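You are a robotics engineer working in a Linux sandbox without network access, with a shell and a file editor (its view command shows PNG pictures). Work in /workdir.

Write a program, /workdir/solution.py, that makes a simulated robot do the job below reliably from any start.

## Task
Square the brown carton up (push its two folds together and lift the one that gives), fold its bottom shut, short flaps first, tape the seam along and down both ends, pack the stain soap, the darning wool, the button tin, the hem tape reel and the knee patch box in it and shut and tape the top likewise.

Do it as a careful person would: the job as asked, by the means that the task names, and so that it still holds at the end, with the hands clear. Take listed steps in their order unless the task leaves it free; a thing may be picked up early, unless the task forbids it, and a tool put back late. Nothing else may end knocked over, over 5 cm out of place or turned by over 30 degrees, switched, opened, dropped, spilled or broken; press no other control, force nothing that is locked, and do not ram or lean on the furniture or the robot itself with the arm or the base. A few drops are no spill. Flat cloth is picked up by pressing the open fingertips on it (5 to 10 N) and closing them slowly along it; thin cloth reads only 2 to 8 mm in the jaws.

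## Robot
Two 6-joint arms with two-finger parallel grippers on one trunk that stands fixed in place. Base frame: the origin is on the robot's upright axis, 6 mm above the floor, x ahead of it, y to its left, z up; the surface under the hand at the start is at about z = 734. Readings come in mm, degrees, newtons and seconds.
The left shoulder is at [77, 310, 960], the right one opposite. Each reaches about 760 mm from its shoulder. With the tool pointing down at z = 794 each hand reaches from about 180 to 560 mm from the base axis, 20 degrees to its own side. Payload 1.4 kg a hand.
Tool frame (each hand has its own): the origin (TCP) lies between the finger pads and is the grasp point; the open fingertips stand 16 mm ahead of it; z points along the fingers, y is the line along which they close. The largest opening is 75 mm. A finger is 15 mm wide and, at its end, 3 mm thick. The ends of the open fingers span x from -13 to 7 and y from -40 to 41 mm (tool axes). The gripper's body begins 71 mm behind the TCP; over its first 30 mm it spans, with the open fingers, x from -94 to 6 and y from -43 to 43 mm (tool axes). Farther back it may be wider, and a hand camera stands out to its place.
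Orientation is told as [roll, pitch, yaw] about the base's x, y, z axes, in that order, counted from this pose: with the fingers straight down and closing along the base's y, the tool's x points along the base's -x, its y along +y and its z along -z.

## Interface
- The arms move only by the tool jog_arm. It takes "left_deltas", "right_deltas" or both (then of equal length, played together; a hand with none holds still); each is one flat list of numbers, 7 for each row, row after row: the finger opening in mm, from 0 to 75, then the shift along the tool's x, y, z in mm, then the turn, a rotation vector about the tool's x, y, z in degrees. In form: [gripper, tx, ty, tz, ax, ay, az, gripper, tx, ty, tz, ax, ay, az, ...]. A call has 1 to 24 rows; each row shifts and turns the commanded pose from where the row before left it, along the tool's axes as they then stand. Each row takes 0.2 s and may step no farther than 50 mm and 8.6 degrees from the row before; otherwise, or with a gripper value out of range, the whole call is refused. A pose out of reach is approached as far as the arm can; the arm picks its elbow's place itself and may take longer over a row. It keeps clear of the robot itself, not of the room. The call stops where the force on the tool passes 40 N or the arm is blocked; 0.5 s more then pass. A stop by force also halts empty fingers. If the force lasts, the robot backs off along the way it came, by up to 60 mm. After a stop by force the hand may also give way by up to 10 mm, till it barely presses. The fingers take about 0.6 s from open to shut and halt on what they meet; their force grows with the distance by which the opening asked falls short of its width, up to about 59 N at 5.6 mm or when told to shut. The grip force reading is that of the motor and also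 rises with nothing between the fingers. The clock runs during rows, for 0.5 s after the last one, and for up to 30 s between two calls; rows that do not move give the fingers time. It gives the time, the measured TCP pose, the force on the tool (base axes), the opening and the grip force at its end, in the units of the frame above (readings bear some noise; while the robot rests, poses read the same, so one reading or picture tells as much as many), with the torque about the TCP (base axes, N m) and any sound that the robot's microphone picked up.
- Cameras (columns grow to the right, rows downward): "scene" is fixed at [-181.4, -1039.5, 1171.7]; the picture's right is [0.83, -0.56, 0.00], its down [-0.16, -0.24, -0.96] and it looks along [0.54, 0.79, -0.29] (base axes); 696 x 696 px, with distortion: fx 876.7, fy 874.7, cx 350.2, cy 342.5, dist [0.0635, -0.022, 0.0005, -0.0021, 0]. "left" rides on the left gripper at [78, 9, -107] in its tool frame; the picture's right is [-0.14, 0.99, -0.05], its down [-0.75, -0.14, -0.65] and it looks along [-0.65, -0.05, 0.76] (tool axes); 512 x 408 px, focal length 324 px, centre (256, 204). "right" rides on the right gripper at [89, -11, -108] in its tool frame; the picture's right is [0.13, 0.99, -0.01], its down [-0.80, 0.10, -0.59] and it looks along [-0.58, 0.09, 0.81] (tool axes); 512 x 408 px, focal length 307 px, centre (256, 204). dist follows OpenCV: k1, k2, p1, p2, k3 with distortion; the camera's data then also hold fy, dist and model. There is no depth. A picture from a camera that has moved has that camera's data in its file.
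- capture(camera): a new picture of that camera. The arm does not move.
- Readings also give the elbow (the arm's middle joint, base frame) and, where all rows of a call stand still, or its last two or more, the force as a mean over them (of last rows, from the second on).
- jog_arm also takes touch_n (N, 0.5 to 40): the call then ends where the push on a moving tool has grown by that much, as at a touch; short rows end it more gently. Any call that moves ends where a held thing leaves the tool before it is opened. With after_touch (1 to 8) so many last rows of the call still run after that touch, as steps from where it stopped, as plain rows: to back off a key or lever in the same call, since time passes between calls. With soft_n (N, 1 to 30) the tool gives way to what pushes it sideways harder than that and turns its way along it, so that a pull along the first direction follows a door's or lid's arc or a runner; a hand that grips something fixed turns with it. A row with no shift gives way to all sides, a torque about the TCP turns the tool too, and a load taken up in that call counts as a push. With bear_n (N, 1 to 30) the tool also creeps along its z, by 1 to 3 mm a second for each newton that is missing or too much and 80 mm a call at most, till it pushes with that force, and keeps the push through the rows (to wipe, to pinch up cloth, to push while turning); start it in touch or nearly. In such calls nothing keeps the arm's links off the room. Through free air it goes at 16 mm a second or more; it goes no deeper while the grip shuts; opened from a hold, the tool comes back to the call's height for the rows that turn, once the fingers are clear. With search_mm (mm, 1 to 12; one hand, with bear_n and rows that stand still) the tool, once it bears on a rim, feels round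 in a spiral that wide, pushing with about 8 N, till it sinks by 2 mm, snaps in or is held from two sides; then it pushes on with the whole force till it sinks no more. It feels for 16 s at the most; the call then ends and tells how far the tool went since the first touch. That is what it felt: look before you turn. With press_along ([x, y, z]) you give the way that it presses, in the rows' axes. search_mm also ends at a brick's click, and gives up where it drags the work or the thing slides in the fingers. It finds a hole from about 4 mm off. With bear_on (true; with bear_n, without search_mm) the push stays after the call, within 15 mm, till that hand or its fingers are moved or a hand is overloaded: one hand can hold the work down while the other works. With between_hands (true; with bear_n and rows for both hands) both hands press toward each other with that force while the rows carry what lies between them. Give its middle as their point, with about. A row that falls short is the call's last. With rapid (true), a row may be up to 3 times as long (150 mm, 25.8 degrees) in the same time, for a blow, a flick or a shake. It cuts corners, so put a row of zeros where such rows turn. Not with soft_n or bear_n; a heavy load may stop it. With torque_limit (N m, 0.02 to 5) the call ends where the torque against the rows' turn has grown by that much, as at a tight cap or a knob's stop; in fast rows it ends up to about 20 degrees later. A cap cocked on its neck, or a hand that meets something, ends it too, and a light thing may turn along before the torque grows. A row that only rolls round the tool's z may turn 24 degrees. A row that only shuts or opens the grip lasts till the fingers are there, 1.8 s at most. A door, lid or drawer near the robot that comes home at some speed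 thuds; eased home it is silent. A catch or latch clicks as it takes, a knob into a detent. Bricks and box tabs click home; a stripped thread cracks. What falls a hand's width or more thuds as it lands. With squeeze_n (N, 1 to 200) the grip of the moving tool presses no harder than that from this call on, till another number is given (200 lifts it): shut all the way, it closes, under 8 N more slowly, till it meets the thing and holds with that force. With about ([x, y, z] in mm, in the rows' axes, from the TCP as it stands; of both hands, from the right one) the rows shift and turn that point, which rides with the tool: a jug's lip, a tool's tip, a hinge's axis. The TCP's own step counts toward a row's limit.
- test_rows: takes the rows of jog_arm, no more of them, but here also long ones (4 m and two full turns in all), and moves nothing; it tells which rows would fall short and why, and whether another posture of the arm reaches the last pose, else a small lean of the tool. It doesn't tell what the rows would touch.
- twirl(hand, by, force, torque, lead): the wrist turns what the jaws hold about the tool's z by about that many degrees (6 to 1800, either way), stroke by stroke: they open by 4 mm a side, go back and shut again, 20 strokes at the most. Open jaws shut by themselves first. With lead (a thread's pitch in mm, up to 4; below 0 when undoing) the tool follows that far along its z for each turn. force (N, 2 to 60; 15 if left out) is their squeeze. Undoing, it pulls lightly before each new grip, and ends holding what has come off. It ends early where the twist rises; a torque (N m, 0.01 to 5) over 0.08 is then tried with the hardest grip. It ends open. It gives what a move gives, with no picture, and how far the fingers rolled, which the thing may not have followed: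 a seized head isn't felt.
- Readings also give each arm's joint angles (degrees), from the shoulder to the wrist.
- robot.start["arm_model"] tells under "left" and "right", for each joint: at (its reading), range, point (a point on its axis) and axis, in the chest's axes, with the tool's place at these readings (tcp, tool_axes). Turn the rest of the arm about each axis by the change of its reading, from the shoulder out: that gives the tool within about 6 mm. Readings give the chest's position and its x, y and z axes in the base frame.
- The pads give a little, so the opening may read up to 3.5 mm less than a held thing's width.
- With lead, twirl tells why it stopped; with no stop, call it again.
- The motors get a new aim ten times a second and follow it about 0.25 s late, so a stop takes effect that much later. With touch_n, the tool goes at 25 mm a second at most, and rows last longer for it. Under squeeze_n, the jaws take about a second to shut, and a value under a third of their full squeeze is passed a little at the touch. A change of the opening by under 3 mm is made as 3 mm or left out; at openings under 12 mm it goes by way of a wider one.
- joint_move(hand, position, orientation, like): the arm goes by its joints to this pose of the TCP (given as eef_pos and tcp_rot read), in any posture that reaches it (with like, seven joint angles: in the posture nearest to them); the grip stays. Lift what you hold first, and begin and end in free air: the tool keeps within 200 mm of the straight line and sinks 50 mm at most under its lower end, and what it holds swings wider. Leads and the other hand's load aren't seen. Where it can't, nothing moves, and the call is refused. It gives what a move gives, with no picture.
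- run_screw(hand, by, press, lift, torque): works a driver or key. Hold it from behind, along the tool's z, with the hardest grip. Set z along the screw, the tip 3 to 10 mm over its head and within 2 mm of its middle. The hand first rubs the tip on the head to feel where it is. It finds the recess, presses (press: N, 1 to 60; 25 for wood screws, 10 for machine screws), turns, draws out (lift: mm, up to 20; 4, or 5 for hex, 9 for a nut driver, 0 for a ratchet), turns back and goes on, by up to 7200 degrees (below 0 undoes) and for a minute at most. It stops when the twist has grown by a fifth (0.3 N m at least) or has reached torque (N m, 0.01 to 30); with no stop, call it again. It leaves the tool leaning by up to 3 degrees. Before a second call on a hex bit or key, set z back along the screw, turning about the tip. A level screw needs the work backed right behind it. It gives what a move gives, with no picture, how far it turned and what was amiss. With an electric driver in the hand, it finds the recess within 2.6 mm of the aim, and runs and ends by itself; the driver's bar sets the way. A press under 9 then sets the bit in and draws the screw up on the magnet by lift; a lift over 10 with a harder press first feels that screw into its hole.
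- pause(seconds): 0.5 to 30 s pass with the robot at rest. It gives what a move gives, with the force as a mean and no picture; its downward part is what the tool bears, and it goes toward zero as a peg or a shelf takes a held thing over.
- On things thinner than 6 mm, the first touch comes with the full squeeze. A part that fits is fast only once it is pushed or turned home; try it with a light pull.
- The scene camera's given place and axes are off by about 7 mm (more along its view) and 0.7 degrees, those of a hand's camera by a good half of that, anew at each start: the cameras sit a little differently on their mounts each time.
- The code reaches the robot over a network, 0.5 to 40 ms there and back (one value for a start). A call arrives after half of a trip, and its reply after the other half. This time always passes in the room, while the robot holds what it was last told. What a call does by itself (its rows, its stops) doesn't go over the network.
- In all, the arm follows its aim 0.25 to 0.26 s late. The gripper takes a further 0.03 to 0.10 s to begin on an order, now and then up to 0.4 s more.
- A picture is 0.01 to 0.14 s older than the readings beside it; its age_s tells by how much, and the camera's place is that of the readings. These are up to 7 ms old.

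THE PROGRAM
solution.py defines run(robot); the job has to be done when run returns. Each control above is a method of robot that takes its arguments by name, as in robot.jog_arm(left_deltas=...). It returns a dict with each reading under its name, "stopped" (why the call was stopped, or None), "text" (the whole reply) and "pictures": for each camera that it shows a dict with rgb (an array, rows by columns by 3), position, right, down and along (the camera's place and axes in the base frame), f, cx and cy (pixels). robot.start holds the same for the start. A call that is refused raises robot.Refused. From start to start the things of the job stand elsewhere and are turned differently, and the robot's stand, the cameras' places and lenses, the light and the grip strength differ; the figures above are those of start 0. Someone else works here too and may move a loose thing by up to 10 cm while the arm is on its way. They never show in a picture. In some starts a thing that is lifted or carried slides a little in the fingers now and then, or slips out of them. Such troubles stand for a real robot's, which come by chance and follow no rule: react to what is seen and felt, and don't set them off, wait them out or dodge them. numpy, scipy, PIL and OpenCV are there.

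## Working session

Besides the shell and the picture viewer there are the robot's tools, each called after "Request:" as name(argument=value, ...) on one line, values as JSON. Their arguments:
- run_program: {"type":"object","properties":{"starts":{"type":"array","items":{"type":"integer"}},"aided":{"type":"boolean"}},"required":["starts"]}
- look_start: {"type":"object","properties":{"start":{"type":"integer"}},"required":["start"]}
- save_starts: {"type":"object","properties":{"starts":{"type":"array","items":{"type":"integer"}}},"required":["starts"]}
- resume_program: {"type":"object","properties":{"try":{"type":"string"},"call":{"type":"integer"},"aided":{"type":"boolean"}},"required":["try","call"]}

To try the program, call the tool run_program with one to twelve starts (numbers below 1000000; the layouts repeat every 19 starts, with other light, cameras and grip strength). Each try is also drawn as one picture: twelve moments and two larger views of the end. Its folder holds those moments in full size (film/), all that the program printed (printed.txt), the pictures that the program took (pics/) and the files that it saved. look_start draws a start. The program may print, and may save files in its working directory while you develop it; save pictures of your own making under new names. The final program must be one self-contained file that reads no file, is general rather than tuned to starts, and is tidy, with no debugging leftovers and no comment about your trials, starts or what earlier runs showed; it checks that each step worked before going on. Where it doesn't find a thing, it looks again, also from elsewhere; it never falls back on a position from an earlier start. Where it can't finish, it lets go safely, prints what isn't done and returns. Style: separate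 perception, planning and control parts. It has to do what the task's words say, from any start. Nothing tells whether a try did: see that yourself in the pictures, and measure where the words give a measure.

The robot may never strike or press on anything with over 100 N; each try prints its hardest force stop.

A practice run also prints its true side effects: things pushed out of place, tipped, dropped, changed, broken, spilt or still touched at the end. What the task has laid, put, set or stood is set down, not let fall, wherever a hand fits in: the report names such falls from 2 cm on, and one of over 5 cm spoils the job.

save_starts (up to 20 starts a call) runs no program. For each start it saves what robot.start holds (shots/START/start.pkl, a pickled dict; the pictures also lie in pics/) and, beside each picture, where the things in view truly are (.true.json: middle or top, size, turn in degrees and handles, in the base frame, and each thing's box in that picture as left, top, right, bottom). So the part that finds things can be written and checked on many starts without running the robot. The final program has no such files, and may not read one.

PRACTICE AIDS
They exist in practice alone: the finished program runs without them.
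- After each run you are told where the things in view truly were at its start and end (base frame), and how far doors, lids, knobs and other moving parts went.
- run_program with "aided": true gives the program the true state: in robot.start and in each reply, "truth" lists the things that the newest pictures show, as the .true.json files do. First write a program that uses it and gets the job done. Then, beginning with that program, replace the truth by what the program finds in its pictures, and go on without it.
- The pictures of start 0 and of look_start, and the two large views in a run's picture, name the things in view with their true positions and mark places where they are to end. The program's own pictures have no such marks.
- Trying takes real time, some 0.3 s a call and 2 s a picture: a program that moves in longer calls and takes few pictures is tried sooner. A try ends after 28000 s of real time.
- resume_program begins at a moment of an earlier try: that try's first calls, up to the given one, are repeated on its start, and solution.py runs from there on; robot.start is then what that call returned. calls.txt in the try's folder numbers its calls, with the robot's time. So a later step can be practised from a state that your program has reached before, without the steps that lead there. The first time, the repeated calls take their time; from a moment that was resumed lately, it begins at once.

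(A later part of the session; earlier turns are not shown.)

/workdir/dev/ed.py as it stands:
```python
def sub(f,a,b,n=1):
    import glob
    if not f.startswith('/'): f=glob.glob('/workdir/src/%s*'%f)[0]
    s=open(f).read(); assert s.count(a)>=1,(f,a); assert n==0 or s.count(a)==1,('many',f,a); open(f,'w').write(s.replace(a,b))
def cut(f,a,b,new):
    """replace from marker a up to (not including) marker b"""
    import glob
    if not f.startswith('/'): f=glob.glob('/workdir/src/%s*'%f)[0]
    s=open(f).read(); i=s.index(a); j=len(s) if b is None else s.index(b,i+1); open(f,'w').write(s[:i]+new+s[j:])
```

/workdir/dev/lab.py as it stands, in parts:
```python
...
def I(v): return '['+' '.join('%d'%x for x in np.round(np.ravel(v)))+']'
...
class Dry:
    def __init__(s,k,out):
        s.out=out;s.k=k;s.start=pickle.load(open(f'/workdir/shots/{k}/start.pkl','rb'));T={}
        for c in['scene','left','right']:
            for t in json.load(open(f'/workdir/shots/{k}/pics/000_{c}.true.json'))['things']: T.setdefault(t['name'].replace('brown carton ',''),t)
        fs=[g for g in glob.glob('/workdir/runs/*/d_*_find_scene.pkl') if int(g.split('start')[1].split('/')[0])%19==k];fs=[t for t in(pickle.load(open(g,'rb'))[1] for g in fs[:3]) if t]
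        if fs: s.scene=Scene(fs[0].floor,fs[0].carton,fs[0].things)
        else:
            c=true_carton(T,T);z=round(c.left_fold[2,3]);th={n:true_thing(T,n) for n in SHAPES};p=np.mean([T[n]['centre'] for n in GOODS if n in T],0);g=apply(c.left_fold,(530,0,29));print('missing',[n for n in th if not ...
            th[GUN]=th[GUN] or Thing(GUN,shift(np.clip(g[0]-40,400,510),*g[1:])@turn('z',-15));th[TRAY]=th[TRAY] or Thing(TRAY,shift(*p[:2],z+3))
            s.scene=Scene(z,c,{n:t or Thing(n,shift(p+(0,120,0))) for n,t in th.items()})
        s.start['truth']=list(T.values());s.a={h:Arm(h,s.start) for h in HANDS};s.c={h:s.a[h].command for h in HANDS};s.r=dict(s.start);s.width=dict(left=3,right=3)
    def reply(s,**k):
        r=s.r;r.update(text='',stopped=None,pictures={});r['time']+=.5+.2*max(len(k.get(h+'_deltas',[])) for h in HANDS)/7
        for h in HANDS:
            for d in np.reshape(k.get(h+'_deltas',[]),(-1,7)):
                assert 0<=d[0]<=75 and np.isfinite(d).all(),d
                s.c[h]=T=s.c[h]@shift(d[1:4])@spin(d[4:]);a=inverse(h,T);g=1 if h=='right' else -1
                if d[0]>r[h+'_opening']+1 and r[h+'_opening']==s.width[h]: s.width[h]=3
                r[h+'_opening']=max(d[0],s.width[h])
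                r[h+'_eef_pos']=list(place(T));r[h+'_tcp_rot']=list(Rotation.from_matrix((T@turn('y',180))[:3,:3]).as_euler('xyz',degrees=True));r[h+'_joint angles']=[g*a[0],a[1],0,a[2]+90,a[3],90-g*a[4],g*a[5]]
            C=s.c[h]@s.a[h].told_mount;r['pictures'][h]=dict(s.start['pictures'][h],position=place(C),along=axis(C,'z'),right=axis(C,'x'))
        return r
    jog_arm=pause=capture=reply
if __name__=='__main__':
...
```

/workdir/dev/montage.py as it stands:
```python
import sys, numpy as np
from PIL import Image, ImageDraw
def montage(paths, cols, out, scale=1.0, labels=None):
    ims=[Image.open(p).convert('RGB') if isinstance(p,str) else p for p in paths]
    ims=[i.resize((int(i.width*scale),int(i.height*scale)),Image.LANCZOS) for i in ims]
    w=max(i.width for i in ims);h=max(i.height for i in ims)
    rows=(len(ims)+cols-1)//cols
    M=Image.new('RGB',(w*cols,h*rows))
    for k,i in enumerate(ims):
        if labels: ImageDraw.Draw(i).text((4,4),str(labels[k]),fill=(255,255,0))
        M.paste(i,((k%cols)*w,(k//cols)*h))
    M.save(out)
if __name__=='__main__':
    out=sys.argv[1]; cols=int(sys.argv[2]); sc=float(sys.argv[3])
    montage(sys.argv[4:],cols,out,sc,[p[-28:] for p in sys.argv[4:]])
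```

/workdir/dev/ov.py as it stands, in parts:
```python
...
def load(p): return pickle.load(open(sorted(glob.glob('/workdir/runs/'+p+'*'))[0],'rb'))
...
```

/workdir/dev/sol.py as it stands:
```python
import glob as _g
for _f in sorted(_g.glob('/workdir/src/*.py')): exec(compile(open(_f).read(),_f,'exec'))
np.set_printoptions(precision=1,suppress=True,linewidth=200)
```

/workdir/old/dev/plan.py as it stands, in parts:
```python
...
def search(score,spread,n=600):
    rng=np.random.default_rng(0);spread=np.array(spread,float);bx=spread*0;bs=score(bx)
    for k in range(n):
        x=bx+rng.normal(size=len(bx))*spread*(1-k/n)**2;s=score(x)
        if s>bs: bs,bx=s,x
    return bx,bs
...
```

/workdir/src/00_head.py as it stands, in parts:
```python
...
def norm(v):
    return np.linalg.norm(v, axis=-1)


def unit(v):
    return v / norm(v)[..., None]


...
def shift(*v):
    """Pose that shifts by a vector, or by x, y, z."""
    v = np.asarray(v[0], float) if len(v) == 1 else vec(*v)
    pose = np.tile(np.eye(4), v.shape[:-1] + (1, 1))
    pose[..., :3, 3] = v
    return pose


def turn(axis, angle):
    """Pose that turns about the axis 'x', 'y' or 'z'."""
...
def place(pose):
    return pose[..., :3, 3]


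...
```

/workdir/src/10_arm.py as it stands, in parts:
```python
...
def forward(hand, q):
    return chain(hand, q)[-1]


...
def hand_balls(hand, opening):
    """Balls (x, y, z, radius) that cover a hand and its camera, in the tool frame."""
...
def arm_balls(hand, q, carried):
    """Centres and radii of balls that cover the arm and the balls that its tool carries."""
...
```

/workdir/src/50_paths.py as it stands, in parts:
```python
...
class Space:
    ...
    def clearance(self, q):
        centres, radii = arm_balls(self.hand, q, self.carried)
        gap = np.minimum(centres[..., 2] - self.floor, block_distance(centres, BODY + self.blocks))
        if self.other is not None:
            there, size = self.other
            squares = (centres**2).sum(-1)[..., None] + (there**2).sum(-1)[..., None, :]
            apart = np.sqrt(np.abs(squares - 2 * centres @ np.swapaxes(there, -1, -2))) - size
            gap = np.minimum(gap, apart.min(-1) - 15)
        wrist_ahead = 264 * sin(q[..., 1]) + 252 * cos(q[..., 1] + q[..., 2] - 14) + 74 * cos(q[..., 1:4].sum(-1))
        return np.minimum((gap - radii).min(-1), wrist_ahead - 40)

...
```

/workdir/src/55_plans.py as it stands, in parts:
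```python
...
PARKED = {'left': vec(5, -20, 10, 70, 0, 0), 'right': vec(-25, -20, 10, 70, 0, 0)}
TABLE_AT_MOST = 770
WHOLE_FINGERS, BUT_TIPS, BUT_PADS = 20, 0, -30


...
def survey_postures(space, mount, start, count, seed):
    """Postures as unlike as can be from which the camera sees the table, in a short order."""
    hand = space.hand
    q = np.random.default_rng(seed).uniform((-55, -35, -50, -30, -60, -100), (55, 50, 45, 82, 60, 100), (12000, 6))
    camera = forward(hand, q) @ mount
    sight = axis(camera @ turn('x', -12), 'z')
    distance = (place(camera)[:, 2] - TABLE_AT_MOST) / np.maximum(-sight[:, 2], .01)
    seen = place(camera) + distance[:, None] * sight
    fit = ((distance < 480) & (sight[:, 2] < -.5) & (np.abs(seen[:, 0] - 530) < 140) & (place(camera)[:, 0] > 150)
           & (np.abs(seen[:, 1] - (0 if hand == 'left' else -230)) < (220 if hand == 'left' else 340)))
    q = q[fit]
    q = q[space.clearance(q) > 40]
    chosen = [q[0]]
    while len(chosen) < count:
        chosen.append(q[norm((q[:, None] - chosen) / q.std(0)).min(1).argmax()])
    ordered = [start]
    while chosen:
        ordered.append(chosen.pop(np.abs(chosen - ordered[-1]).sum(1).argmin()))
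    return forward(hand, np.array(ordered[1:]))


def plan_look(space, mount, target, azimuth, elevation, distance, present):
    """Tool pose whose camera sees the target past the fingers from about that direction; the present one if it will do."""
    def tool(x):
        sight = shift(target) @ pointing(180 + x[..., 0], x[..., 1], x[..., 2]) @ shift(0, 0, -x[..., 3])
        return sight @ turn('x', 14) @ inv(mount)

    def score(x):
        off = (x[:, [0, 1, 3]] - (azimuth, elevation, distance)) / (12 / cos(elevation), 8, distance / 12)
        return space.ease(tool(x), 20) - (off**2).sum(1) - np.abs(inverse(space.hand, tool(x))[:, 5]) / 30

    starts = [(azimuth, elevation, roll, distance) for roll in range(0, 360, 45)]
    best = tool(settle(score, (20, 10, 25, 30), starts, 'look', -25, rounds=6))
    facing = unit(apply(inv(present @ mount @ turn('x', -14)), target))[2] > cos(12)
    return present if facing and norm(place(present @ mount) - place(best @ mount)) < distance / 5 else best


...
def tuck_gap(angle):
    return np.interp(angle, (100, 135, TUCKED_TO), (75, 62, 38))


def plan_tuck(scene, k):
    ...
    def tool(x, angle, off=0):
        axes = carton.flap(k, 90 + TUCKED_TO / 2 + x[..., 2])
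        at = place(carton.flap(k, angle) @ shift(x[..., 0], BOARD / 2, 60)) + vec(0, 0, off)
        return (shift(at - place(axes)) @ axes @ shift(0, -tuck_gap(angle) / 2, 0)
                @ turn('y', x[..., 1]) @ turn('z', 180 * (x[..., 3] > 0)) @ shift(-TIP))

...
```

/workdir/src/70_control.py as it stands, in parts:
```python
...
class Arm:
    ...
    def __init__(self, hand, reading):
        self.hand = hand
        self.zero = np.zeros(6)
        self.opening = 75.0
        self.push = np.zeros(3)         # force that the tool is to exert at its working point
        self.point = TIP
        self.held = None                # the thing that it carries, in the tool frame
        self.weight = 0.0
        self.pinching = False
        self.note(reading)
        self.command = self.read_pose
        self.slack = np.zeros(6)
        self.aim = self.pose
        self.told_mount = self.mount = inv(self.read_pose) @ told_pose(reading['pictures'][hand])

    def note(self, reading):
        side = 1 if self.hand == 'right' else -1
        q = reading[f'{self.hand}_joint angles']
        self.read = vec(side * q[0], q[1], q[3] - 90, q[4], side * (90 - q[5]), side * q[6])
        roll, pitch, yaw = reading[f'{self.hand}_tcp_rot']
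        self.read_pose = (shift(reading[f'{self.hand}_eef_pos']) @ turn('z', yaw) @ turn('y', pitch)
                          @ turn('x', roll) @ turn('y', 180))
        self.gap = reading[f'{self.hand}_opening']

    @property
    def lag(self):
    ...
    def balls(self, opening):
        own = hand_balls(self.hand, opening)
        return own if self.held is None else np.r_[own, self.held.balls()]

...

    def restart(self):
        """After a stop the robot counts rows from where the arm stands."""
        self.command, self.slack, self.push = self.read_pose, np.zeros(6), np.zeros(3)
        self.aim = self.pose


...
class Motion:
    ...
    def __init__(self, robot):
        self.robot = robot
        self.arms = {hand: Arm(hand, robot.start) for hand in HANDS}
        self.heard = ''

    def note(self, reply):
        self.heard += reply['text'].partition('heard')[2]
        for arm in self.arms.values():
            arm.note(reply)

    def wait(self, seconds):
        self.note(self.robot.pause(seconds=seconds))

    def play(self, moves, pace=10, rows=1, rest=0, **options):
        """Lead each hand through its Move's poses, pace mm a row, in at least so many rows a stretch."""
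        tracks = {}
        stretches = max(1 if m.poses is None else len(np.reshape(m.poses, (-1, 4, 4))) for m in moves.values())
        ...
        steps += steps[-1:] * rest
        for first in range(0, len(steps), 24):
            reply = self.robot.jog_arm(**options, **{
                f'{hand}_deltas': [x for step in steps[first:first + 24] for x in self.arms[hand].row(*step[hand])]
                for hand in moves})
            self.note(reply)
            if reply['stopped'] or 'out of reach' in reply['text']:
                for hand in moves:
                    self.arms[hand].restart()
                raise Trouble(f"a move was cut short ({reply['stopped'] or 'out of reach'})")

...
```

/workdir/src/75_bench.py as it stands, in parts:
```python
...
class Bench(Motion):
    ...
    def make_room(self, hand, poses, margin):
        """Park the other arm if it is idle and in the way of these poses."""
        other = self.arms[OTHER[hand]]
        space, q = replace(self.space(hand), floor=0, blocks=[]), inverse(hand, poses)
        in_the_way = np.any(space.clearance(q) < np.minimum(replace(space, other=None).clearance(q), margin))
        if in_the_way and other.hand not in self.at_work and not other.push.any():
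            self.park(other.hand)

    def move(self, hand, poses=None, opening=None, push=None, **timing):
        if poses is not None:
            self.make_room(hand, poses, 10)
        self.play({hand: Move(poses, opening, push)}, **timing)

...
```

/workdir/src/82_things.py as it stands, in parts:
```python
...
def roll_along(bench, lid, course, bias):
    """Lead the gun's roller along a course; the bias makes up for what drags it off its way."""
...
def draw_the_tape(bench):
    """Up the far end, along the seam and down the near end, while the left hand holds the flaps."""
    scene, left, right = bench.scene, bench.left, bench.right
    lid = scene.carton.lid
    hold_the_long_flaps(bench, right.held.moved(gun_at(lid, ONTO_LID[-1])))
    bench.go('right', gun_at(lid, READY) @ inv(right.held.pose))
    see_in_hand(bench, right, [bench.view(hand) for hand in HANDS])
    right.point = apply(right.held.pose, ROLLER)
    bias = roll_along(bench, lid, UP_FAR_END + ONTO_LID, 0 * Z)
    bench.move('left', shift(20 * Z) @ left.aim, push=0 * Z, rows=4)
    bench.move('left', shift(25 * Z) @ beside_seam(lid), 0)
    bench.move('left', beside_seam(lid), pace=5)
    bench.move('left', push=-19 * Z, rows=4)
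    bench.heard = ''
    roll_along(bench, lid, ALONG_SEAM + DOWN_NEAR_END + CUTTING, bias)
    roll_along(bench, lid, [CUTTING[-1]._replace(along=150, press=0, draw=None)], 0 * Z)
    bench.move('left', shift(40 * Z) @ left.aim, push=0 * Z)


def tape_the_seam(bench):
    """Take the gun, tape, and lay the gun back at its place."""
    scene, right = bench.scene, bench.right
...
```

Request:
run_program(starts=[7], aided=true)

```text
start 7: the program ran to its end; ended at 26 s after 167 calls; force stops 0; side effects: none; picture: runs/052_start7/film.png
truly, at the start (base frame, mm): brown carton middle [497.0, -123.0, 749.0], turned -88.0 degrees; stain soap middle [374.0, 167.0, 768.0], turned 13.0 degrees; brown carton inside top [452.0, -125.0, 826.0], turned -88.0 degrees; darning wool middle [472.0, 114.0, 774.0], turned 96.0 degrees; button tin middle [396.0, 86.0, 767.0], turned 166.0 degrees; hem tape reel middle [459.0, 180.0, 768.0], turned -138.0 degrees; knee patch box middle [573.0, 154.0, 765.0], turned 73.0 degrees; brown carton left bottom flap middle [411.0, -91.0, 756.0], turned to 0.0 degrees (shut 90.0, open 0.0); brown carton front bottom flap middle [408.0, -126.0, 749.0], turned to 0.0 degrees (shut 90.0, open 0.0); brown carton left wall middle [495.0, -88.0, 756.0], turned to 2.0 degrees (shut 90.0, open 0.0); brown carton back bottom flap middle [413.0, -276.0, 759.0], turned to 0.0 degrees (shut 90.0, open 0.0); brown carton right bottom flap middle [418.0, -311.0, 752.0], turned to -0.0 degrees (shut 90.0, open 0.0); brown carton back wall middle [502.0, -273.0, 759.0], turned to 178.0 degrees (shut 90.0, open 0.0); brown carton left top flap middle [580.0, -85.0, 756.0], turned to 0.0 degrees (shut 90.0, open 0.0);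 brown carton front top flap middle [585.0, -120.0, 749.0], turned to 0.0 degrees (shut 90.0, open 0.0); brown carton right wall middle [503.0, -308.0, 752.0], turned to 2.0 degrees (shut 90.0, open 0.0)
truly, at the end (base frame, mm): brown carton middle [497.0, -123.0, 749.0], turned -88.0 degrees; stain soap middle [374.0, 167.0, 768.0], turned 13.0 degrees; brown carton inside top [452.0, -125.0, 826.0], turned -88.0 degrees; darning wool middle [472.0, 114.0, 774.0], turned 96.0 degrees; button tin middle [396.0, 86.0, 767.0], turned 166.0 degrees; hem tape reel middle [459.0, 180.0, 768.0], turned -138.0 degrees; knee patch box middle [573.0, 154.0, 765.0], turned 73.0 degrees; brown carton back bottom flap middle [413.0, -276.0, 759.0], turned to 0.0 degrees (shut 90.0, open 0.0); brown carton right bottom flap middle [418.0, -311.0, 752.0], turned to -0.0 degrees (shut 90.0, open 0.0); brown carton back wall middle [502.0, -273.0, 759.0], turned to 178.0 degrees (shut 90.0, open 0.0); brown carton right wall middle [503.0, -308.0, 752.0], turned to 2.0 degrees (shut 90.0, open 0.0); brown carton back top flap middle [590.0, -270.0, 759.0], turned to 0.0 degrees (shut 90.0, open 0.0); goods board middle [474.0, 135.0, 751.0], turned -74.0 degrees; brown carton front bottom flap middle [408.0, -126.0, 749.0], turned to 0.0 degrees (shut 90.0, open 0.0); brown carton left bottom flap middle [411.0, -91.0, 756.0], turned to 0.0 degrees (shut 90.0, open 0.0); brown carton left wall middle [495.0, -88.0, 756.0], turned to 2.0 degrees (shut 90.0, open 0.0)
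truly, parts that move: brown carton left bottom flap turns from 90 (shut) to 0 (open) degrees: 0 at the start, 0 to 0 on the way, 0 at the end; brown carton front bottom flap turns from 90 (shut) to 0 (open) degrees: 0 at the start, 0 to 0 on the way, 0 at the end; brown carton left wall turns from 90 (shut) to 0 (open) degrees: 2 at the start, 2 to 2 on the way, 2 at the end; brown carton back bottom flap turns from 90 (shut) to 0 (open) degrees: 0 at the start, 0 to 0 on the way, 0 at the end; brown carton right bottom flap turns from 90 (shut) to 0 (open) degrees: -0 at the start, -0 to -0 on the way, -0 at the end; brown carton back wall turns from 90 (shut) to 0 (open) degrees: 178 at the start, 178 to 178 on the way, 178 at the end; brown carton left top flap turns from 90 (shut) to 0 (open) degrees: 0 at the start, 0 to 0 on the way, 0 at the end; brown carton front top flap turns from 90 (shut) to 0 (open) degrees: 0 at the start, 0 to 0 on the way, 0 at the end
```

```bash
cd /workdir; grep -v "^[0-9]* [a-z<]*.*:[0-9]* [RL]\[" runs/052_start7/log.txt | cut -c1-700
```

```text
before [-0.25, -0.32, 0.04, -0.15, 0.35, -0.15]
t_force: [0.2, 0.0, -0.6]
right_moment: [-0.03, -0.02, -0.01]
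right_opening: 74.9
right_finger_force: 0.1
right_joint angles: [0.1, 0.0, 0.0, 89.5, 59.8, 90.4, 0.4]
right_elbow: [80.0, -299.9, 1224.1]
chest position: [-0.1, -0.0, 960.1]
chest axes: [[1.0, 0.0, 0.0], [0.0, 1.0, 0.0], [0.0, 0.0, 1.0]] 11.5
lag [ 0.1  0.1 -0.   0.1 -0.1  0.1]
after [-0.13, -0.1, -0.25, -0.04, 0.21, -0.05]
every row is in reach
stopped
END 7 sim 22 real 35 cpu 4
```

```bash
cd /workdir; head -6 runs/052_start7/calls.txt | tr '\n' ';'; cat > /tmp/a.py <<'E'
from ov import *
import re
out=pickle.load(open('runs/052_start7/meet.pkl','rb'));R=[]
print([t for *_,t in out if 'other arm' in t][0][:300])
for ql,qr,D,t in out:
    m=re.search(r'row (\d+)[^;\n]*?other arm',t)
    if 'every row' in t: R.append((-5,None));continue
    if not m: continue
    k=int(m.group(1))-5
    if k<0: continue
    o=arm_balls('left',ql,hand_balls('left',75));c,r=arm_balls('right',qr[k],hand_balls('right',75));E=norm(c[:,None]-o[0])-r[:,None]-o[1];i,j=np.unravel_index(E.argmin(),E.shape)
    nm=lambda i:I(hand_balls('left',75)[i,:3]) if i<29 else 'L%d'%(i-29)
    d=unit(o[0][j]-c[i])
    R.append((D[k],'%s %s dir %s %s'%(nm(i),nm(j),I(10*d@forward('right',qr[k])[:3,:3]),I(-10*d@forward('left',ql)[:3,:3]))))
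R.sort(key=lambda r:-r[0]);print(len(R),I([r[0] for r in R[::4]]))
for r in R[:16]: print('%.0f'%r[0],r[1])
E
dev/py /tmp/a.py
```

```text
1 3.2 s jog_arm;2 6.9 s jog_arm;3 10.8 s jog_arm;4 11.5 s joint_move;5 15.2 s jog_arm;6 19.0 s jog_arm;right hand would fall short: row 21, 22, 23, 24 (row 21: the arm would meet the other arm; short by 7.0 mm and 0.0 degrees; another posture of the arm reaches the last pose)
160 [39 29 25 20 18 13 10 9 8 5 2 1 -1 -5 -5 -5 -5 -5 -5 -5 -5 -5 -5 -5 -5 -5 -5 -5 -5 -5 -5 -5 -5 -5 -5 -5 -5 -5 -5 -5]
39 [-42 -42 -58] [-3 38 11] dir [-6 -7 4] [-8 4 5]
39 [-84 33 -80] L0 dir [-4 4 8] [-8 -2 -5]
33 L0 [-84 33 -80] dir [9 5 -1] [-6 5 7]
33 [-84 -33 -80] L1 dir [-3 -4 9] [-9 0 -5]
29 [-10 42 -60] L0 dir [8 6 0] [-9 5 1]
25 L1 [-42 -42 -58] dir [-8 6 2] [-5 -8 3]
25 L0 [-84 -33 -80] dir [-8 -4 -5] [-4 0 9]
25 [-7 40 -15] L0 dir [6 8 1] [1 -8 5]
25 [-3 -38 11] L0 dir [-9 1 3] [-6 4 7]
22 L2 L0 dir [-10 2 1] [2 10 0]
21 [-84 33 -80] L0 dir [-9 0 -4] [-7 0 7]
20 L2 L0 dir [-2 10 2] [-4 -9 2]
20 [-44 0 -166] [-84 33 -80] dir [-9 4 -1] [-9 -1 4]
19 L0 [-3 -38 11] dir [4 4 8] [-3 -10 1]
19 [-3 38 11] [-42 -42 -58] dir [-7 3 7] [2 -10 0]
19 [-3 38 11] [-84 33 -80] dir [-6 -8 1] [-10 -2 -1]
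```

```bash
cd /workdir
cat > /tmp/e.py <<'E'
from ed import *
sub('50',"apart.min(-1) - 15","apart.min(-1) - 30")
sub('75',"self.make_room(hand, poses, 10)","self.make_room(hand, poses, 18)")
cut('70',"    def restart(self):","\n\nMove =",'''    def restart(self, command):
        self.command, self.slack, self.push = command, np.zeros(6), np.zeros(3)
        self.aim = self.pose
''')
sub('70',"""        self.command = self.read_pose
        self.slack = np.zeros(6)
        self.aim = self.pose
""","""        self.restart(self.read_pose)
""")
sub('70',"""        self.gap = reading[f'{self.hand}_opening']
""","""        self.gap = reading[f'{self.hand}_opening']
        self.told = dict(position=place(self.read_pose).tolist(), orientation=[roll, pitch, yaw], like=list(q))
""")
sub('70',"""        self.heard = ''

""","""        self.heard = ''
        for hand in HANDS:
            self.restart(hand)

    def restart(self, hand):
        \"\"\"Rows count from a command that cannot be read, so set it to the pose in which the arm stands.\"\"\"
        arm = self.arms[hand]
        command = arm.read_pose
        with suppress(self.robot.Refused):
            self.note(self.robot.joint_move(hand=hand, **arm.told))
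        arm.restart(command)

""")
sub('70',"self.arms[hand].restart()","self.restart(hand)")
sub('55',"(75, 62, 38)","(75, 60, 34)")
sub('55',"shift(x[..., 0], BOARD / 2, 60))","shift(x[..., 0], BOARD / 2, 57))")
L='/workdir/dev/lab.py'
sub(L,"jog_arm=pause=capture=reply","jog_arm=pause=capture=joint_move=reply")
E
dev/py /tmp/e.py; dev/dryall; dev/use "until='4step',calls=480"
```

```text
0 END 768 sim 1580  28s ['OK']
1 END 740 sim 1541  27s ['OK']
2 END 750 sim 1546  31s ['OK']
3 END 760 sim 1581  28s ['OK']
4 END 767 sim 1592  30s ['OK']
5 END 754 sim 1552  33s ['OK']
6 END 776 sim 1596  28s ['OK']
7 END 757 sim 1563  28s ['OK']
8 END 780 sim 1626  28s ['OK']
9 END 757 sim 1570  28s ['OK']
10 END 769 sim 1594  30s ['OK']
11 END 766 sim 1622  28s ['OK']
12 END 777 sim 1605  29s ['OK']
13 END 796 sim 1644  29s ['OK']
14 END 738 sim 1531  28s ['OK']
15 END 770 sim 1597  29s ['OK']
16 END 758 sim 1568  28s ['OK']
   ~~~~^^^^^^^^^^^^^
  File "/workdir/dev/lab.py", line 123, in pack_
    def pack_(b,name): mark(name);return ORIG['pack'](b,name)
                                         ~~~~~~~~~~~~^^^^^^^^
  File "/workdir/src/82_things.py", line 153, in pack
    lay_down(bench, right, plan_stowing(scene, right.held), grip_opening(right.held, 8))
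                           ~~~~~~~~~~~~^^^^^^^^^^^^^^^^^^^
  File "/workdir/src/55_plans.py", line 457, in plan_stowing
    carton, (along, across) = scene.carton, SLOTS[held.name]
                                            ~~~~~^^^^^^^^^^^
KeyError: 'tape gun'

17 END 402 sim 832  18s ['the right arm has no clear way.']
18 END 744 sim 1548  27s ['OK']
```

Request:
resume_program(try="051_start7", call=196, aided=true)

```text
start 7: the program ran to its end; ended at 673 s after 146 calls; force stops 0; side effects: none; picture: runs/053_start7/film.png
truly, at the start (base frame, mm): brown carton middle [497.0, -123.0, 749.0], turned -88.0 degrees; stain soap middle [374.0, 167.0, 768.0], turned 13.0 degrees; brown carton inside top [452.0, -125.0, 826.0], turned -88.0 degrees; darning wool middle [472.0, 114.0, 774.0], turned 96.0 degrees; button tin middle [396.0, 86.0, 767.0], turned 166.0 degrees; hem tape reel middle [459.0, 180.0, 768.0], turned -138.0 degrees; knee patch box middle [573.0, 154.0, 765.0], turned 73.0 degrees; brown carton left bottom flap middle [411.0, -91.0, 756.0], turned to 0.0 degrees (shut 90.0, open 0.0); brown carton front bottom flap middle [408.0, -126.0, 749.0], turned to 0.0 degrees (shut 90.0, open 0.0); brown carton left wall middle [495.0, -88.0, 756.0], turned to 2.0 degrees (shut 90.0, open 0.0); brown carton back bottom flap middle [413.0, -276.0, 759.0], turned to 0.0 degrees (shut 90.0, open 0.0); brown carton right bottom flap middle [418.0, -311.0, 752.0], turned to -0.0 degrees (shut 90.0, open 0.0); brown carton back wall middle [502.0, -273.0, 759.0], turned to 178.0 degrees (shut 90.0, open 0.0); brown carton left top flap middle [580.0, -85.0, 756.0], turned to 0.0 degrees (shut 90.0, open 0.0); brown carton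 front top flap middle [585.0, -120.0, 749.0], turned to 0.0 degrees (shut 90.0, open 0.0); brown carton right wall middle [503.0, -308.0, 752.0], turned to 2.0 degrees (shut 90.0, open 0.0)
truly, at the end (base frame, mm): brown carton middle [454.0, -99.0, 874.0], turned 176.0 degrees; stain soap middle [374.0, 167.0, 768.0], turned 13.0 degrees; brown carton inside top [448.0, -176.0, 919.0], turned 176.0 degrees; darning wool middle [472.0, 114.0, 774.0], turned 96.0 degrees; button tin middle [396.0, 86.0, 767.0], turned 166.0 degrees; hem tape reel middle [459.0, 180.0, 768.0], turned -138.0 degrees; knee patch box middle [573.0, 154.0, 765.0], turned 73.0 degrees; brown carton right bottom flap middle [372.0, -172.0, 921.0], turned to 90.2 degrees (shut 90.0, open 0.0); brown carton back bottom flap middle [439.0, -214.0, 925.0], turned to 90.3 degrees (shut 90.0, open 0.0); brown carton back wall middle [437.0, -252.0, 874.0], turned to 92.5 degrees (shut 90.0, open 0.0); brown carton right wall middle [334.0, -168.0, 874.0], turned to 87.5 degrees (shut 90.0, open 0.0); brown carton front bottom flap middle [451.0, -137.0, 925.0], turned to 90.3 degrees (shut 90.0, open 0.0); brown carton right top flap middle [334.0, -168.0, 789.0], turned to -0.0 degrees (shut 90.0, open 0.0); brown carton back top flap middle [437.0, -252.0, 785.0], turned to -0.7 degrees (shut 90.0, open 0.0); brown carton left wall middle [557.0, -183.0, 874.0], turned to 87.5 degrees (shut 90.0, open 0.0); goods board middle [474.0, 135.0, 751.0], turned -74.0 degrees
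truly, parts that move: brown carton left bottom flap turns from 90 (shut) to 0 (open) degrees: 0 at the start, 0 to 149.8 on the way, 90.4 at the end; brown carton front bottom flap turns from 90 (shut) to 0 (open) degrees: 0 at the start, -5.2 to 90.4 on the way, 90.3 at the end; brown carton left wall turns from 90 (shut) to 0 (open) degrees: 2 at the start, 2 to 88.4 on the way, 87.5 at the end; brown carton back bottom flap turns from 90 (shut) to 0 (open) degrees: 0 at the start, -3.3 to 90.3 on the way, 90.3 at the end; brown carton right bottom flap turns from 90 (shut) to 0 (open) degrees: -0 at the start, -0 to 148.6 on the way, 90.2 at the end; brown carton back wall turns from 90 (shut) to 0 (open) degrees: 178 at the start, 91.6 to 178 on the way, 92.5 at the end; brown carton left top flap turns from 90 (shut) to 0 (open) degrees: 0 at the start, 0 to 0 on the way, 0 at the end; brown carton front top flap turns from 90 (shut) to 0 (open) degrees: 0 at the start, -1.1 to 3.8 on the way, 2 at the end
```

```bash
cd /workdir; dev/sum 053
```

```text
== /workdir/runs/053_start7
196 step; 196 crease_a_short_flap;  -> C[410 -188 874] y-86 t0 sq87 u[81 -1 97 0]
214 crease_a_short_flap;  -> C[412 -194 874] y-84 t0 sq87 u[93 -1 90 0]
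227 slide_the_carton;  -> C[446 -181 874] y176 t0 sq87 u[92 -1 90 -2]
240 fold_the_long_flaps;  -> C[445 -179 874] y176 t0 sq87 u[90 41 90 46]
267 step; 267 tape_the_seam;   # 322 ['heard: snap'];  -> C[445 -176 874] y176 t0 sq88 u[90 90 90 90]
342 step; END 342 sim 673 real 370 cpu 9; 
```

```bash
cd /workdir; dev/seg 053 7 268 335 150 | sed -E 's/ t0 sq8[0-9]//; s/roll_alo:[0-9]+//' | awk 'NR%1==0' | cut -c1-125; dev/py dev/ov.py 1.3 2 053_start7/d_0342_find_carton 053_start7/d_*_find_held
```

```text
268 go:43 R[426 -516 911] m[1 -3 -1] F[0 -1 0] g75
269 == find_thing [508 -522 777] y-21
270 go:43 R[464 -522 835] m[4 -3 6] F[0 0 2] g55
271 == still_there True
272 take:22 R[465 -524 763] m[2 -1 -2] F[1 0 -1] g55
273 take:23 R[465 -524 759] m[2 -1 2] F[1 0 -1] g55
274 take:26 R[467 -524 760] m[0 0 1] F[-1 0 1] g22
275 take:33 R[467 -524 760] m[0 0 5] F[-2 1 6] g22 held[0 0 0]
276 take:33 R[465 -523 762] m[3 -2 8] F[-2 1 9] g22 held[-1 -1 -1]
277 take:34 R[465 -522 834] m[2 -3 8] F[-1 0 8] g22 held[-1 0 -2]
279 go:43 L[442 -181 1004] m[3 2 -3] F[2 -1 -1] g75
281 == still_there True
282 hold_the:88 C[445 -179 874] y176 u[90 44 90 49] L[443 -181 973] m[2 2 3] F[1 0 -1] g75
283 hold_the:89 C[445 -177 874] y176 u[90 90 90 90] L[445 -183 933] m[0 4 -7] F[0 1 -15] g19
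284 hold_the:90 L[444 -184 934] m[1 5 -8] F[0 1 -20] g19
286 go:43 R[547 -172 1099] m[-1 2 0] F[-1 0 4] g22 held[-3 7 5]
288 == find_held [573 -185 1077] y-4 was [576 -192 1072] y-7
289  R[579 -185 892] m[4 -5 -3] F[0 -1 5] g22 held[0 0 -1]
290  R[572 -187 881] m[-2 -2 8] F[-1 -1 5] g22 held[-1 0 -1]
291  C[445 -178 874] y176 u[90 90 90 90] R[572 -189 881] m[-2 0 8] F[-6 -1 5] g22 held[-1 1 -1]
  # 292 ['heard: rip']
292  C[445 -178 874] y176 u[90 90 90 90] R[569 -190 896] m[1 2 2] F[-5 0 8] g22 held[-1 0 -1]
293  R[569 -190 914] m[1 2 -7] F[-5 0 7] g22 held[-1 0 -1]
294  R[569 -190 919] m[1 1 -2] F[-4 1 5] g22 held[0 0 -1]
295  R[569 -186 934] m[1 -3 -2] F[1 1 5] g22 held[0 -1 0]
296  R[565 -186 953] m[-1 -2 -5] F[0 1 5] g22 held[1 -1 0]
297  R[539 -183 947] m[14 -5 4] F[0 1 4] g22 held[0 -1 -1]
  # 298 ['heard: rip']
298  R[534 -180 940] m[14 -7 -1] F[0 1 0] g22 held[0 0 -2]
299  R[535 -178 940] m[10 -8 -2] F[0 0 -6] g22 held[0 -1 -2]
300  R[529 -181 939] m[1 -5 -1] F[-1 -1 -6] g22 held[0 0 -1]
  # 301 ['heard: rip']
301  R[515 -182 939] m[0 -2 0] F[-2 -1 -5] g22 held[-1 1 -1]
302  R[514 -182 939] m[1 -2 0] F[0 -2 -4] g22 held[0 1 -1]
303 draw_the:105 L[440 -180 946] m[6 0 1] F[0 0 2] g19
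304 draw_the:106 C[445 -177 874] y176 u[90 90 90 90] L[491 -124 957] m[-1 -1 -5] F[-1 1 1] g0
305 draw_the:107 L[488 -125 932] m[2 1 -6] F[0 0 0] g0
306 draw_the:108 L[494 -131 930] m[-5 7 -4] F[-2 3 -17] g0
307  R[502 -186 939] m[-2 3 0] F[-3 -1 -4] g22 held[0 -1 -1]
  # 308 ['heard: rip']
308  R[474 -184 939] m[1 3 -1] F[-3 -1 -4] g22 held[1 0 -2]
  # 309 ['heard: rip']
309  R[444 -178 939] m[1 -1 0] F[-4 -2 -2] g22 held[1 0 -2]
  # 310 ['heard: rip']
310  R[415 -176 939] m[1 -1 0] F[-5 -3 -1] g22 held[1 0 -1]
  # 311 ['heard: rip']
311  R[385 -174 940] m[0 -1 -1] F[-6 -3 -1] g22 held[2 1 -2]
  # 312 ['heard: rip']
312  R[356 -172 939] m[4 -1 -1] F[-6 -3 -1] g22 held[1 1 -2]
  # 313 ['heard: rip']
313  R[345 -171 939] m[0 -1 -1] F[-9 -6 2] g22 held[1 1 -3]
314  R[336 -169 939] m[3 -2 -1] F[-7 -5 3] g22 held[2 1 -2]
315  R[314 -165 932] m[11 -5 7] F[-8 -7 12] g22 held[3 1 -5]
316  C[445 -177 874] y176 u[90 90 90 90] R[301 -170 919] m[10 0 11] F[-5 -4 9] g22 held[3 1 -3]
317  R[302 -170 909] m[9 1 10] F[-5 -5 10] g22 held[3 0 -3]
318  R[314 -173 902] m[6 3 13] F[0 -2 6] g22 held[4 -1 -3]
  # 319 ['heard: rip']
319  C[445 -177 874] y176 u[90 90 90 90] R[316 -175 902] m[4 5 9] F[2 -3 7] g22 held[4 1 -5]
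  # 320 ['heard: rip']
320  C[445 -178 874] y176 u[90 90 90 90] R[315 -174 888] m[5 4 9] F[0 -4 9] g22 held[4 0 -3]
321  R[315 -174 877] m[5 4 7] F[1 -3 7] g22 held[3 0 -4]
  # 322 ['heard: snap']
322  C[445 -177 874] y176 u[90 90 90 90] R[316 -173 872] m[4 3 8] F[1 -3 7] g22 held[3 -1 -6]
323  R[314 -166 877] m[6 -4 1] F[2 -4 8] g22 held[2 1 -6]
324  C[445 -175 874] y176 u[90 90 90 90] R[309 -161 880] m[11 -9 -6] F[5 -1 2] g22 held[-1 1 -6]
325  C[445 -173 874] y176 u[90 90 90 90] l[0 2 0 4] R[304 -156 885] m[16 -13 -13] F[7 -1 -2] g22 held[-2 1 -6]
326  C[445 -175 874] y176 u[90 90 90 90] R[296 -165 876] m[0 -3 -3] F[0 -3 8] g22 held[-2 0 -6]
327 draw_the:112 L[488 -122 948] m[1 -2 19] F[-2 2 3] g0
330 go:43 R[471 -521 849] m[3 -4 -3] F[2 -1 3] g22 held[6 -3 5]
331 lay_down:49 R[468 -521 803] m[5 -4 -2] F[2 -1 3] g22 held[6 -3 6]
332 lay_down:51 R[480 -528 775] m[-6 3 -9] F[3 -1 2] g22 held[6 -3 6]
333 lay_down:53 R[470 -524 761] m[3 -1 5] F[0 0 -1] g22 held[5 -2 6]
334 lay_down:59 R[470 -524 760] m[4 -1 0] F[2 -1 0] g22 held[7 -2 6]
335 lay_down:61 R[478 -528 764] m[-5 3 -4] F[0 0 1] g55
```

View /workdir/view/a.png

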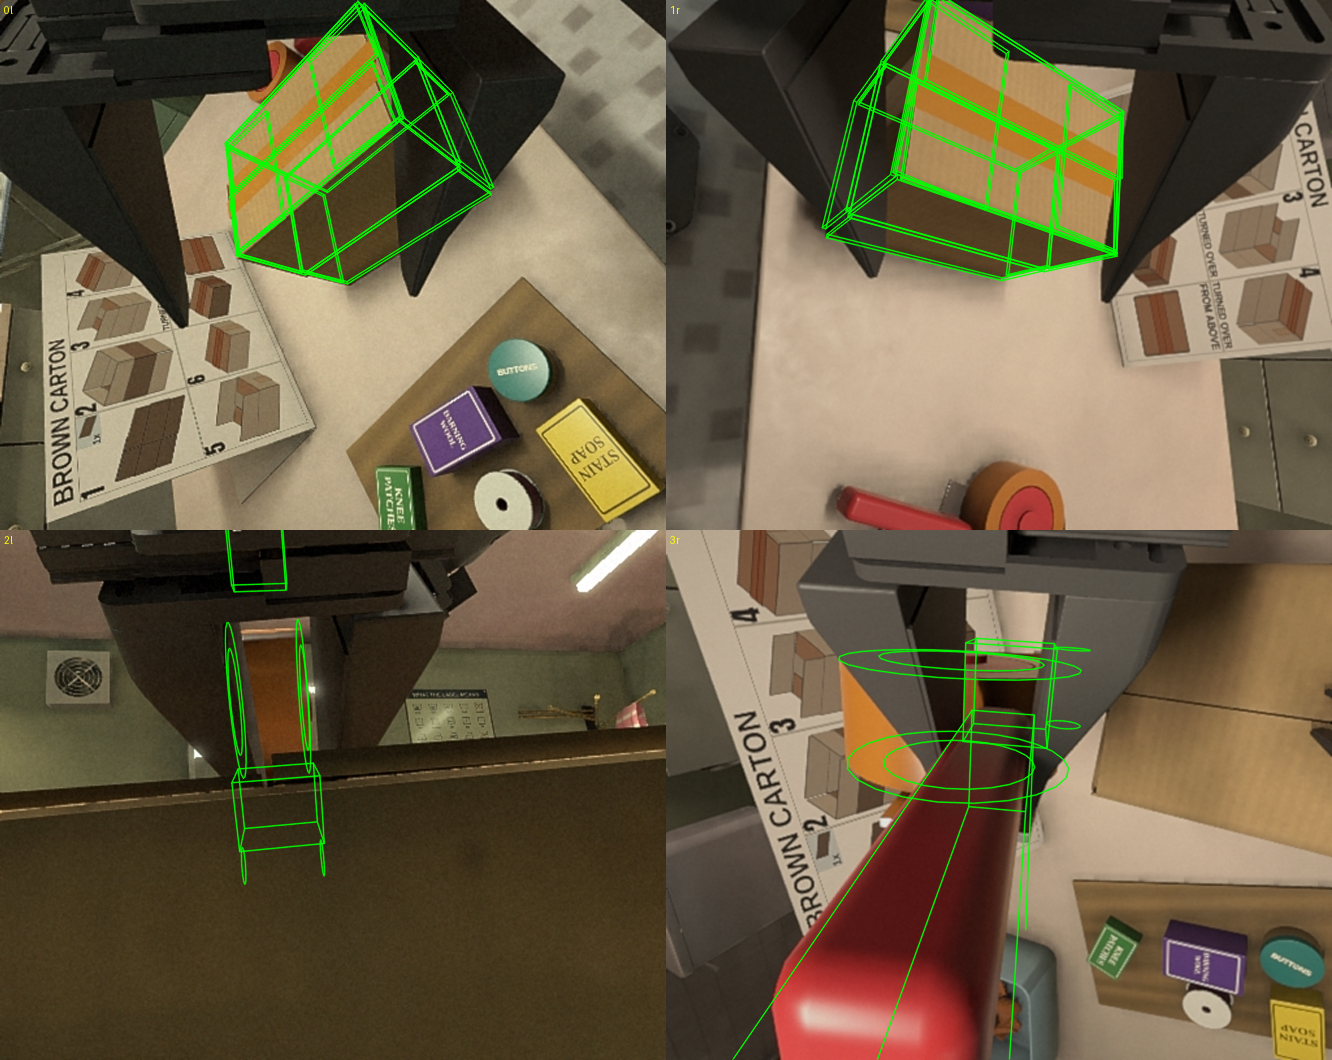

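```bash
cd /workdir; cat > /tmp/e.py <<'E'
from ed import *
sub('55',"camera @ turn('x', -12)","camera @ turn('x', PAST_FINGERS)")
sub('55',"sight @ turn('x', 14) @","sight @ turn('x', -PAST_FINGERS) @")
sub('55',"turn('x', -14)), target))[2] > cos(12)","turn('x', PAST_FINGERS)), target))[2] > cos(8)")
sub('55',"TABLE_AT_MOST = 770\n","TABLE_AT_MOST = 770\nPAST_FINGERS = 10       # how far from the middle of a picture its open part lies\n")
sub('82',"""    bench.heard = ''
    roll_along(bench, lid, ALONG_SEAM + DOWN_NEAR_END + CUTTING, bias)
    roll_along(bench, lid, [CUTTING[-1]._replace(along=150, press=0, draw=None)], 0 * Z)
""","""    bench.heard = ''
    bias = roll_along(bench, lid, ALONG_SEAM + DOWN_NEAR_END, bias)
    for roll in CUTTING:
        bias = roll_along(bench, lid, [roll], bias)
        if 'snap' in bench.heard:
            break
    roll_along(bench, lid, [roll._replace(along=145, press=0, draw=None)], 0 * Z)
""")
E
dev/py /tmp/e.py; grep -B4 -A3 "no clear way" view/dry/17.txt | cut -c1-150 | head -12; dev/py dev/lab.py 7; dev/use "until='6step',calls=640"
```

```text
324 roll_alo:73 R[325 -172 875] q[-8 -26 46 51 61 83]
325 roll_alo:73 R[325 -172 873] q[-8 -16 38 56 61 84]
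326 roll_alo:73 R[300 -170 873] q[-8 -22 41 59 61 83]
327 draw_the:112 L[494 -128 967] q[-41 41 -27 28 -14 12]
!! Setback: the right arm has no clear way.
328 back_off:61 R[268 -148 1113] q[-8 -24 30 73 62 89]
329 go:43 L[325 86 1076] q[-63 -1 5 65 40 47]
334 go:43 R[327 -345 1070] q[22 -21 23 64 -40 -58]
   ~~~~^^^^^^^^^^^^^
  File "/workdir/dev/lab.py", line 123, in pack_
    def pack_(b,name): mark(name);return ORIG['pack'](b,name)
                                         ~~~~~~~~~~~~^^^^^^^^
  File "/workdir/src/82_things.py", line 157, in pack
    lay_down(bench, right, plan_stowing(scene, right.held), grip_opening(right.held, 8))
                           ~~~~~~~~~~~~^^^^^^^^^^^^^^^^^^^
  File "/workdir/src/55_plans.py", line 458, in plan_stowing
    carton, (along, across) = scene.carton, SLOTS[held.name]
                                            ~~~~~^^^^^^^^^^^
KeyError: 'tape gun'

7 END 385 sim 754 real 19 cpu 19 19s ['Setback: the right arm has no clear way.']
```

Request:
resume_program(try="053_start7", call=342, aided=true)

```text
start 7: the program ran to its end; ended at 908 s after 89 calls; force stops 0; side effects: none; picture: runs/054_start7/film.png
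truly, at the start (base frame, mm): brown carton middle [497.0, -123.0, 749.0], turned -88.0 degrees; stain soap middle [374.0, 167.0, 768.0], turned 13.0 degrees; brown carton inside top [452.0, -125.0, 826.0], turned -88.0 degrees; darning wool middle [472.0, 114.0, 774.0], turned 96.0 degrees; button tin middle [396.0, 86.0, 767.0], turned 166.0 degrees; hem tape reel middle [459.0, 180.0, 768.0], turned -138.0 degrees; knee patch box middle [573.0, 154.0, 765.0], turned 73.0 degrees; brown carton left bottom flap middle [411.0, -91.0, 756.0], turned to 0.0 degrees (shut 90.0, open 0.0); brown carton front bottom flap middle [408.0, -126.0, 749.0], turned to 0.0 degrees (shut 90.0, open 0.0); brown carton left wall middle [495.0, -88.0, 756.0], turned to 2.0 degrees (shut 90.0, open 0.0); brown carton back bottom flap middle [413.0, -276.0, 759.0], turned to 0.0 degrees (shut 90.0, open 0.0); brown carton right bottom flap middle [418.0, -311.0, 752.0], turned to -0.0 degrees (shut 90.0, open 0.0); brown carton back wall middle [502.0, -273.0, 759.0], turned to 178.0 degrees (shut 90.0, open 0.0); brown carton left top flap middle [580.0, -85.0, 756.0], turned to 0.0 degrees (shut 90.0, open 0.0); brown carton front top flap middle [585.0, -120.0, 749.0], turned to 0.0 degrees (shut 90.0, open 0.0); brown carton right wall middle [503.0, -308.0, 752.0], turned to 2.0 degrees (shut 90.0, open 0.0)
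truly, at the end (base frame, mm): brown carton middle [373.0, -93.0, 861.0], turned -110.0 degrees; darning wool middle [472.0, 114.0, 774.0], turned 96.0 degrees; button tin middle [396.0, 86.0, 767.0], turned 166.0 degrees; knee patch box middle [573.0, 154.0, 765.0], turned 73.0 degrees; brown carton right wall middle [345.0, -169.0, 973.0], turned to 87.6 degrees (shut 90.0, open 0.0); brown carton back wall middle [320.0, -237.0, 861.0], turned to 92.4 degrees (shut 90.0, open 0.0); brown carton right top flap middle [265.0, -140.0, 973.0], turned to 0.2 degrees (shut 90.0, open 0.0); brown carton right bottom flap middle [389.0, -185.0, 935.0], turned to 89.9 degrees (shut 90.0, open 0.0); brown carton back top flap middle [237.0, -207.0, 861.0], turned to -0.6 degrees (shut 90.0, open 0.0); brown carton back bottom flap middle [381.0, -219.0, 863.0], turned to 90.2 degrees (shut 90.0, open 0.0); brown carton front bottom flap middle [407.0, -146.0, 860.0], turned to 90.2 degrees (shut 90.0, open 0.0); brown carton front top flap middle [289.0, -63.0, 861.0], turned to 0.9 degrees (shut 90.0, open 0.0); brown carton left wall middle [348.0, -161.0, 749.0], turned to 87.6 degrees (shut 90.0, open 0.0); goods board middle [474.0, 135.0, 751.0], turned -74.0 degrees; red tape gun middle [509.0, -526.0, 777.0], turned -20.0 degrees; brown carton left top flap middle [268.0, -132.0, 750.0], turned to 1.1 degrees (shut 90.0, open 0.0)
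truly, parts that move: brown carton left bottom flap turns from 90 (shut) to 0 (open) degrees: 0 at the start, 0 to 149.8 on the way, 89.9 at the end; brown carton front bottom flap turns from 90 (shut) to 0 (open) degrees: 0 at the start, -5.2 to 90.4 on the way, 90.2 at the end; brown carton left wall turns from 90 (shut) to 0 (open) degrees: 2 at the start, 2 to 87.6 on the way, 87.6 at the end; brown carton back bottom flap turns from 90 (shut) to 0 (open) degrees: 0 at the start, -1.4 to 90.3 on the way, 90.2 at the end; brown carton right bottom flap turns from 90 (shut) to 0 (open) degrees: -0 at the start, -0 to 148.6 on the way, 89.9 at the end; brown carton back wall turns from 90 (shut) to 0 (open) degrees: 178 at the start, 92.4 to 178 on the way, 92.4 at the end; brown carton left top flap turns from 90 (shut) to 0 (open) degrees: 0 at the start, 0 to 1.2 on the way, 1.1 at the end; brown carton front top flap turns from 90 (shut) to 0 (open) degrees: 0 at the start, -1.1 to 3.8 on the way, 0.9 at the end
429 Not done: turn the carton over, pack the goods, fold the top shut, tape the top (could not tip the carton).
```

```bash
cd /workdir; dev/sum 054
```

```text
== /workdir/runs/054_start7
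342 step; 342 tip_the_carton;  -> C[367 -139 861] y-110 t90 sq88 u[90 90 90 90]
364 tip_the_carton;  -> C[349 -158 861] y-113 t90 sq88 u[90 90 90 90]
385 tip_the_carton;  -> C[362 -165 861] y-108 t90 sq88 u[90 90 90 90]
407 tip_the_carton;  -> C[346 -165 861] y-111 t90 sq88 u[90 90 90 90]
!! Not done: turn the carton over, pack the goods, fold the top shut, tape the top (could not tip the carton).; END 431 sim 908 real 245 cpu 9; 
```

```bash
cd /workdir; dev/seg 054 7 342 379 190 | sed -E 's/ sq8[0-9] u\[90 90 90 90\]//'
```

```text
MARK 342 step sim 673 real 0
MARK 342 tip_the_carton sim 673 real 0
345 go:43 R[438 -285 867] m[1 0 1] F[-1 0 0] g60
347 go:43 C[445 -175 874] y176 t0 L[452 -71 872] m[-2 -1 -1] F[0 0 0] g60
349 == still_there True
350 tip_the_:190 C[448 -175 874] y176 t0 L[448 -97 877] m[0 0 -6] F[1 -2 -1] g60 R[437 -260 866] m[4 0 2] F[2 2 0] g60
351 tip_the_:191 C[448 -175 874] y175 t0 L[449 -97 877] m[0 0 -6] F[0 -6 0] g60 R[437 -259 866] m[4 -1 2] F[0 6 -1] g60
352 tip_the_:192 C[448 -175 886] y174 t1 L[450 -97 889] m[-2 0 0] F[-1 -6 0] g60 R[436 -259 879] m[5 -2 7] F[0 6 1] g60
354 tip_the_:193 C[439 -166 879] y-13 t113 L[483 -97 889] m[2 3 -4] F[-3 -4 0] g60 R[441 -253 886] m[-7 3 -5] F[0 7 0] g60
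355 tip_the_:194 C[439 -165 878] y-10 t115 L[483 -96 885] m[3 2 -18] F[-2 -6 -3] g60 R[434 -251 866] m[0 1 -2] F[1 7 -2] g60
356 tip_the_:195 C[439 -164 876] y-12 t115 L[483 -95 878] m[3 1 -11] F[-1 1 -2] g60 R[433 -250 864] m[1 0 0] F[-1 1 0] g60
357 tip_the_:196 C[367 -139 861] y-111 t90 L[489 -75 878] m[3 4 -10] F[-1 2 -1] g60 R[428 -271 865] m[-2 -3 -2] F[-1 -2 1] g60
359 go:43 L[345 50 1084] m[-1 2 3] F[-1 0 2] g75
363 go:43 C[367 -139 861] y-110 t90 R[312 -255 1062] m[2 0 0] F[1 0 -1] g75
364 == find_carton C[367 -139 861] y-110 t90
MARK 364 tip_the_carton sim 729 real 62
367 go:43 R[324 -237 854] m[6 -4 3] F[0 -2 1] g60
369 go:43 L[405 -36 862] m[0 1 -1] F[-1 2 1] g60
371 == still_there True
372 tip_the_:190 C[371 -139 861] y-113 t90 L[397 -57 861] m[0 -2 -1] F[0 -3 0] g60 R[330 -214 856] m[8 -4 2] F[1 1 1] g60
373 tip_the_:191 C[372 -139 861] y-111 t90 L[397 -58 861] m[0 -1 -1] F[-2 -6 -1] g60 R[331 -214 856] m[7 -4 2] F[2 5 0] g60
374 tip_the_:192 C[373 -140 879] y-110 t90 L[400 -59 878] m[-3 0 0] F[-3 -5 -1] g60 R[332 -214 876] m[7 -4 0] F[2 4 2] g60
376 tip_the_:193 C[349 -158 861] y-113 t90 L[453 -105 833] m[10 18 -15] F[-1 0 1] g60 R[428 -241 826] m[-5 -10 -8] F[-1 0 0] g60
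377 tip_the_:194 C[349 -158 861] y-114 t90 L[453 -105 810] m[10 18 -11] F[0 -1 -1] g60 R[426 -241 811] m[-3 -10 -10] F[0 0 -2] g60
378 tip_the_:195 L[467 -92 808] m[-4 5 -8] F[-1 1 -1] g60 R[427 -242 811] m[-4 -9 -10] F[-1 -4 -1] g60
379 tip_the_:196 L[470 -66 809] m[0 4 -9] F[0 1 -1] g60 R[420 -272 809] m[-5 -4 -8] F[-1 -2 0] g60
```

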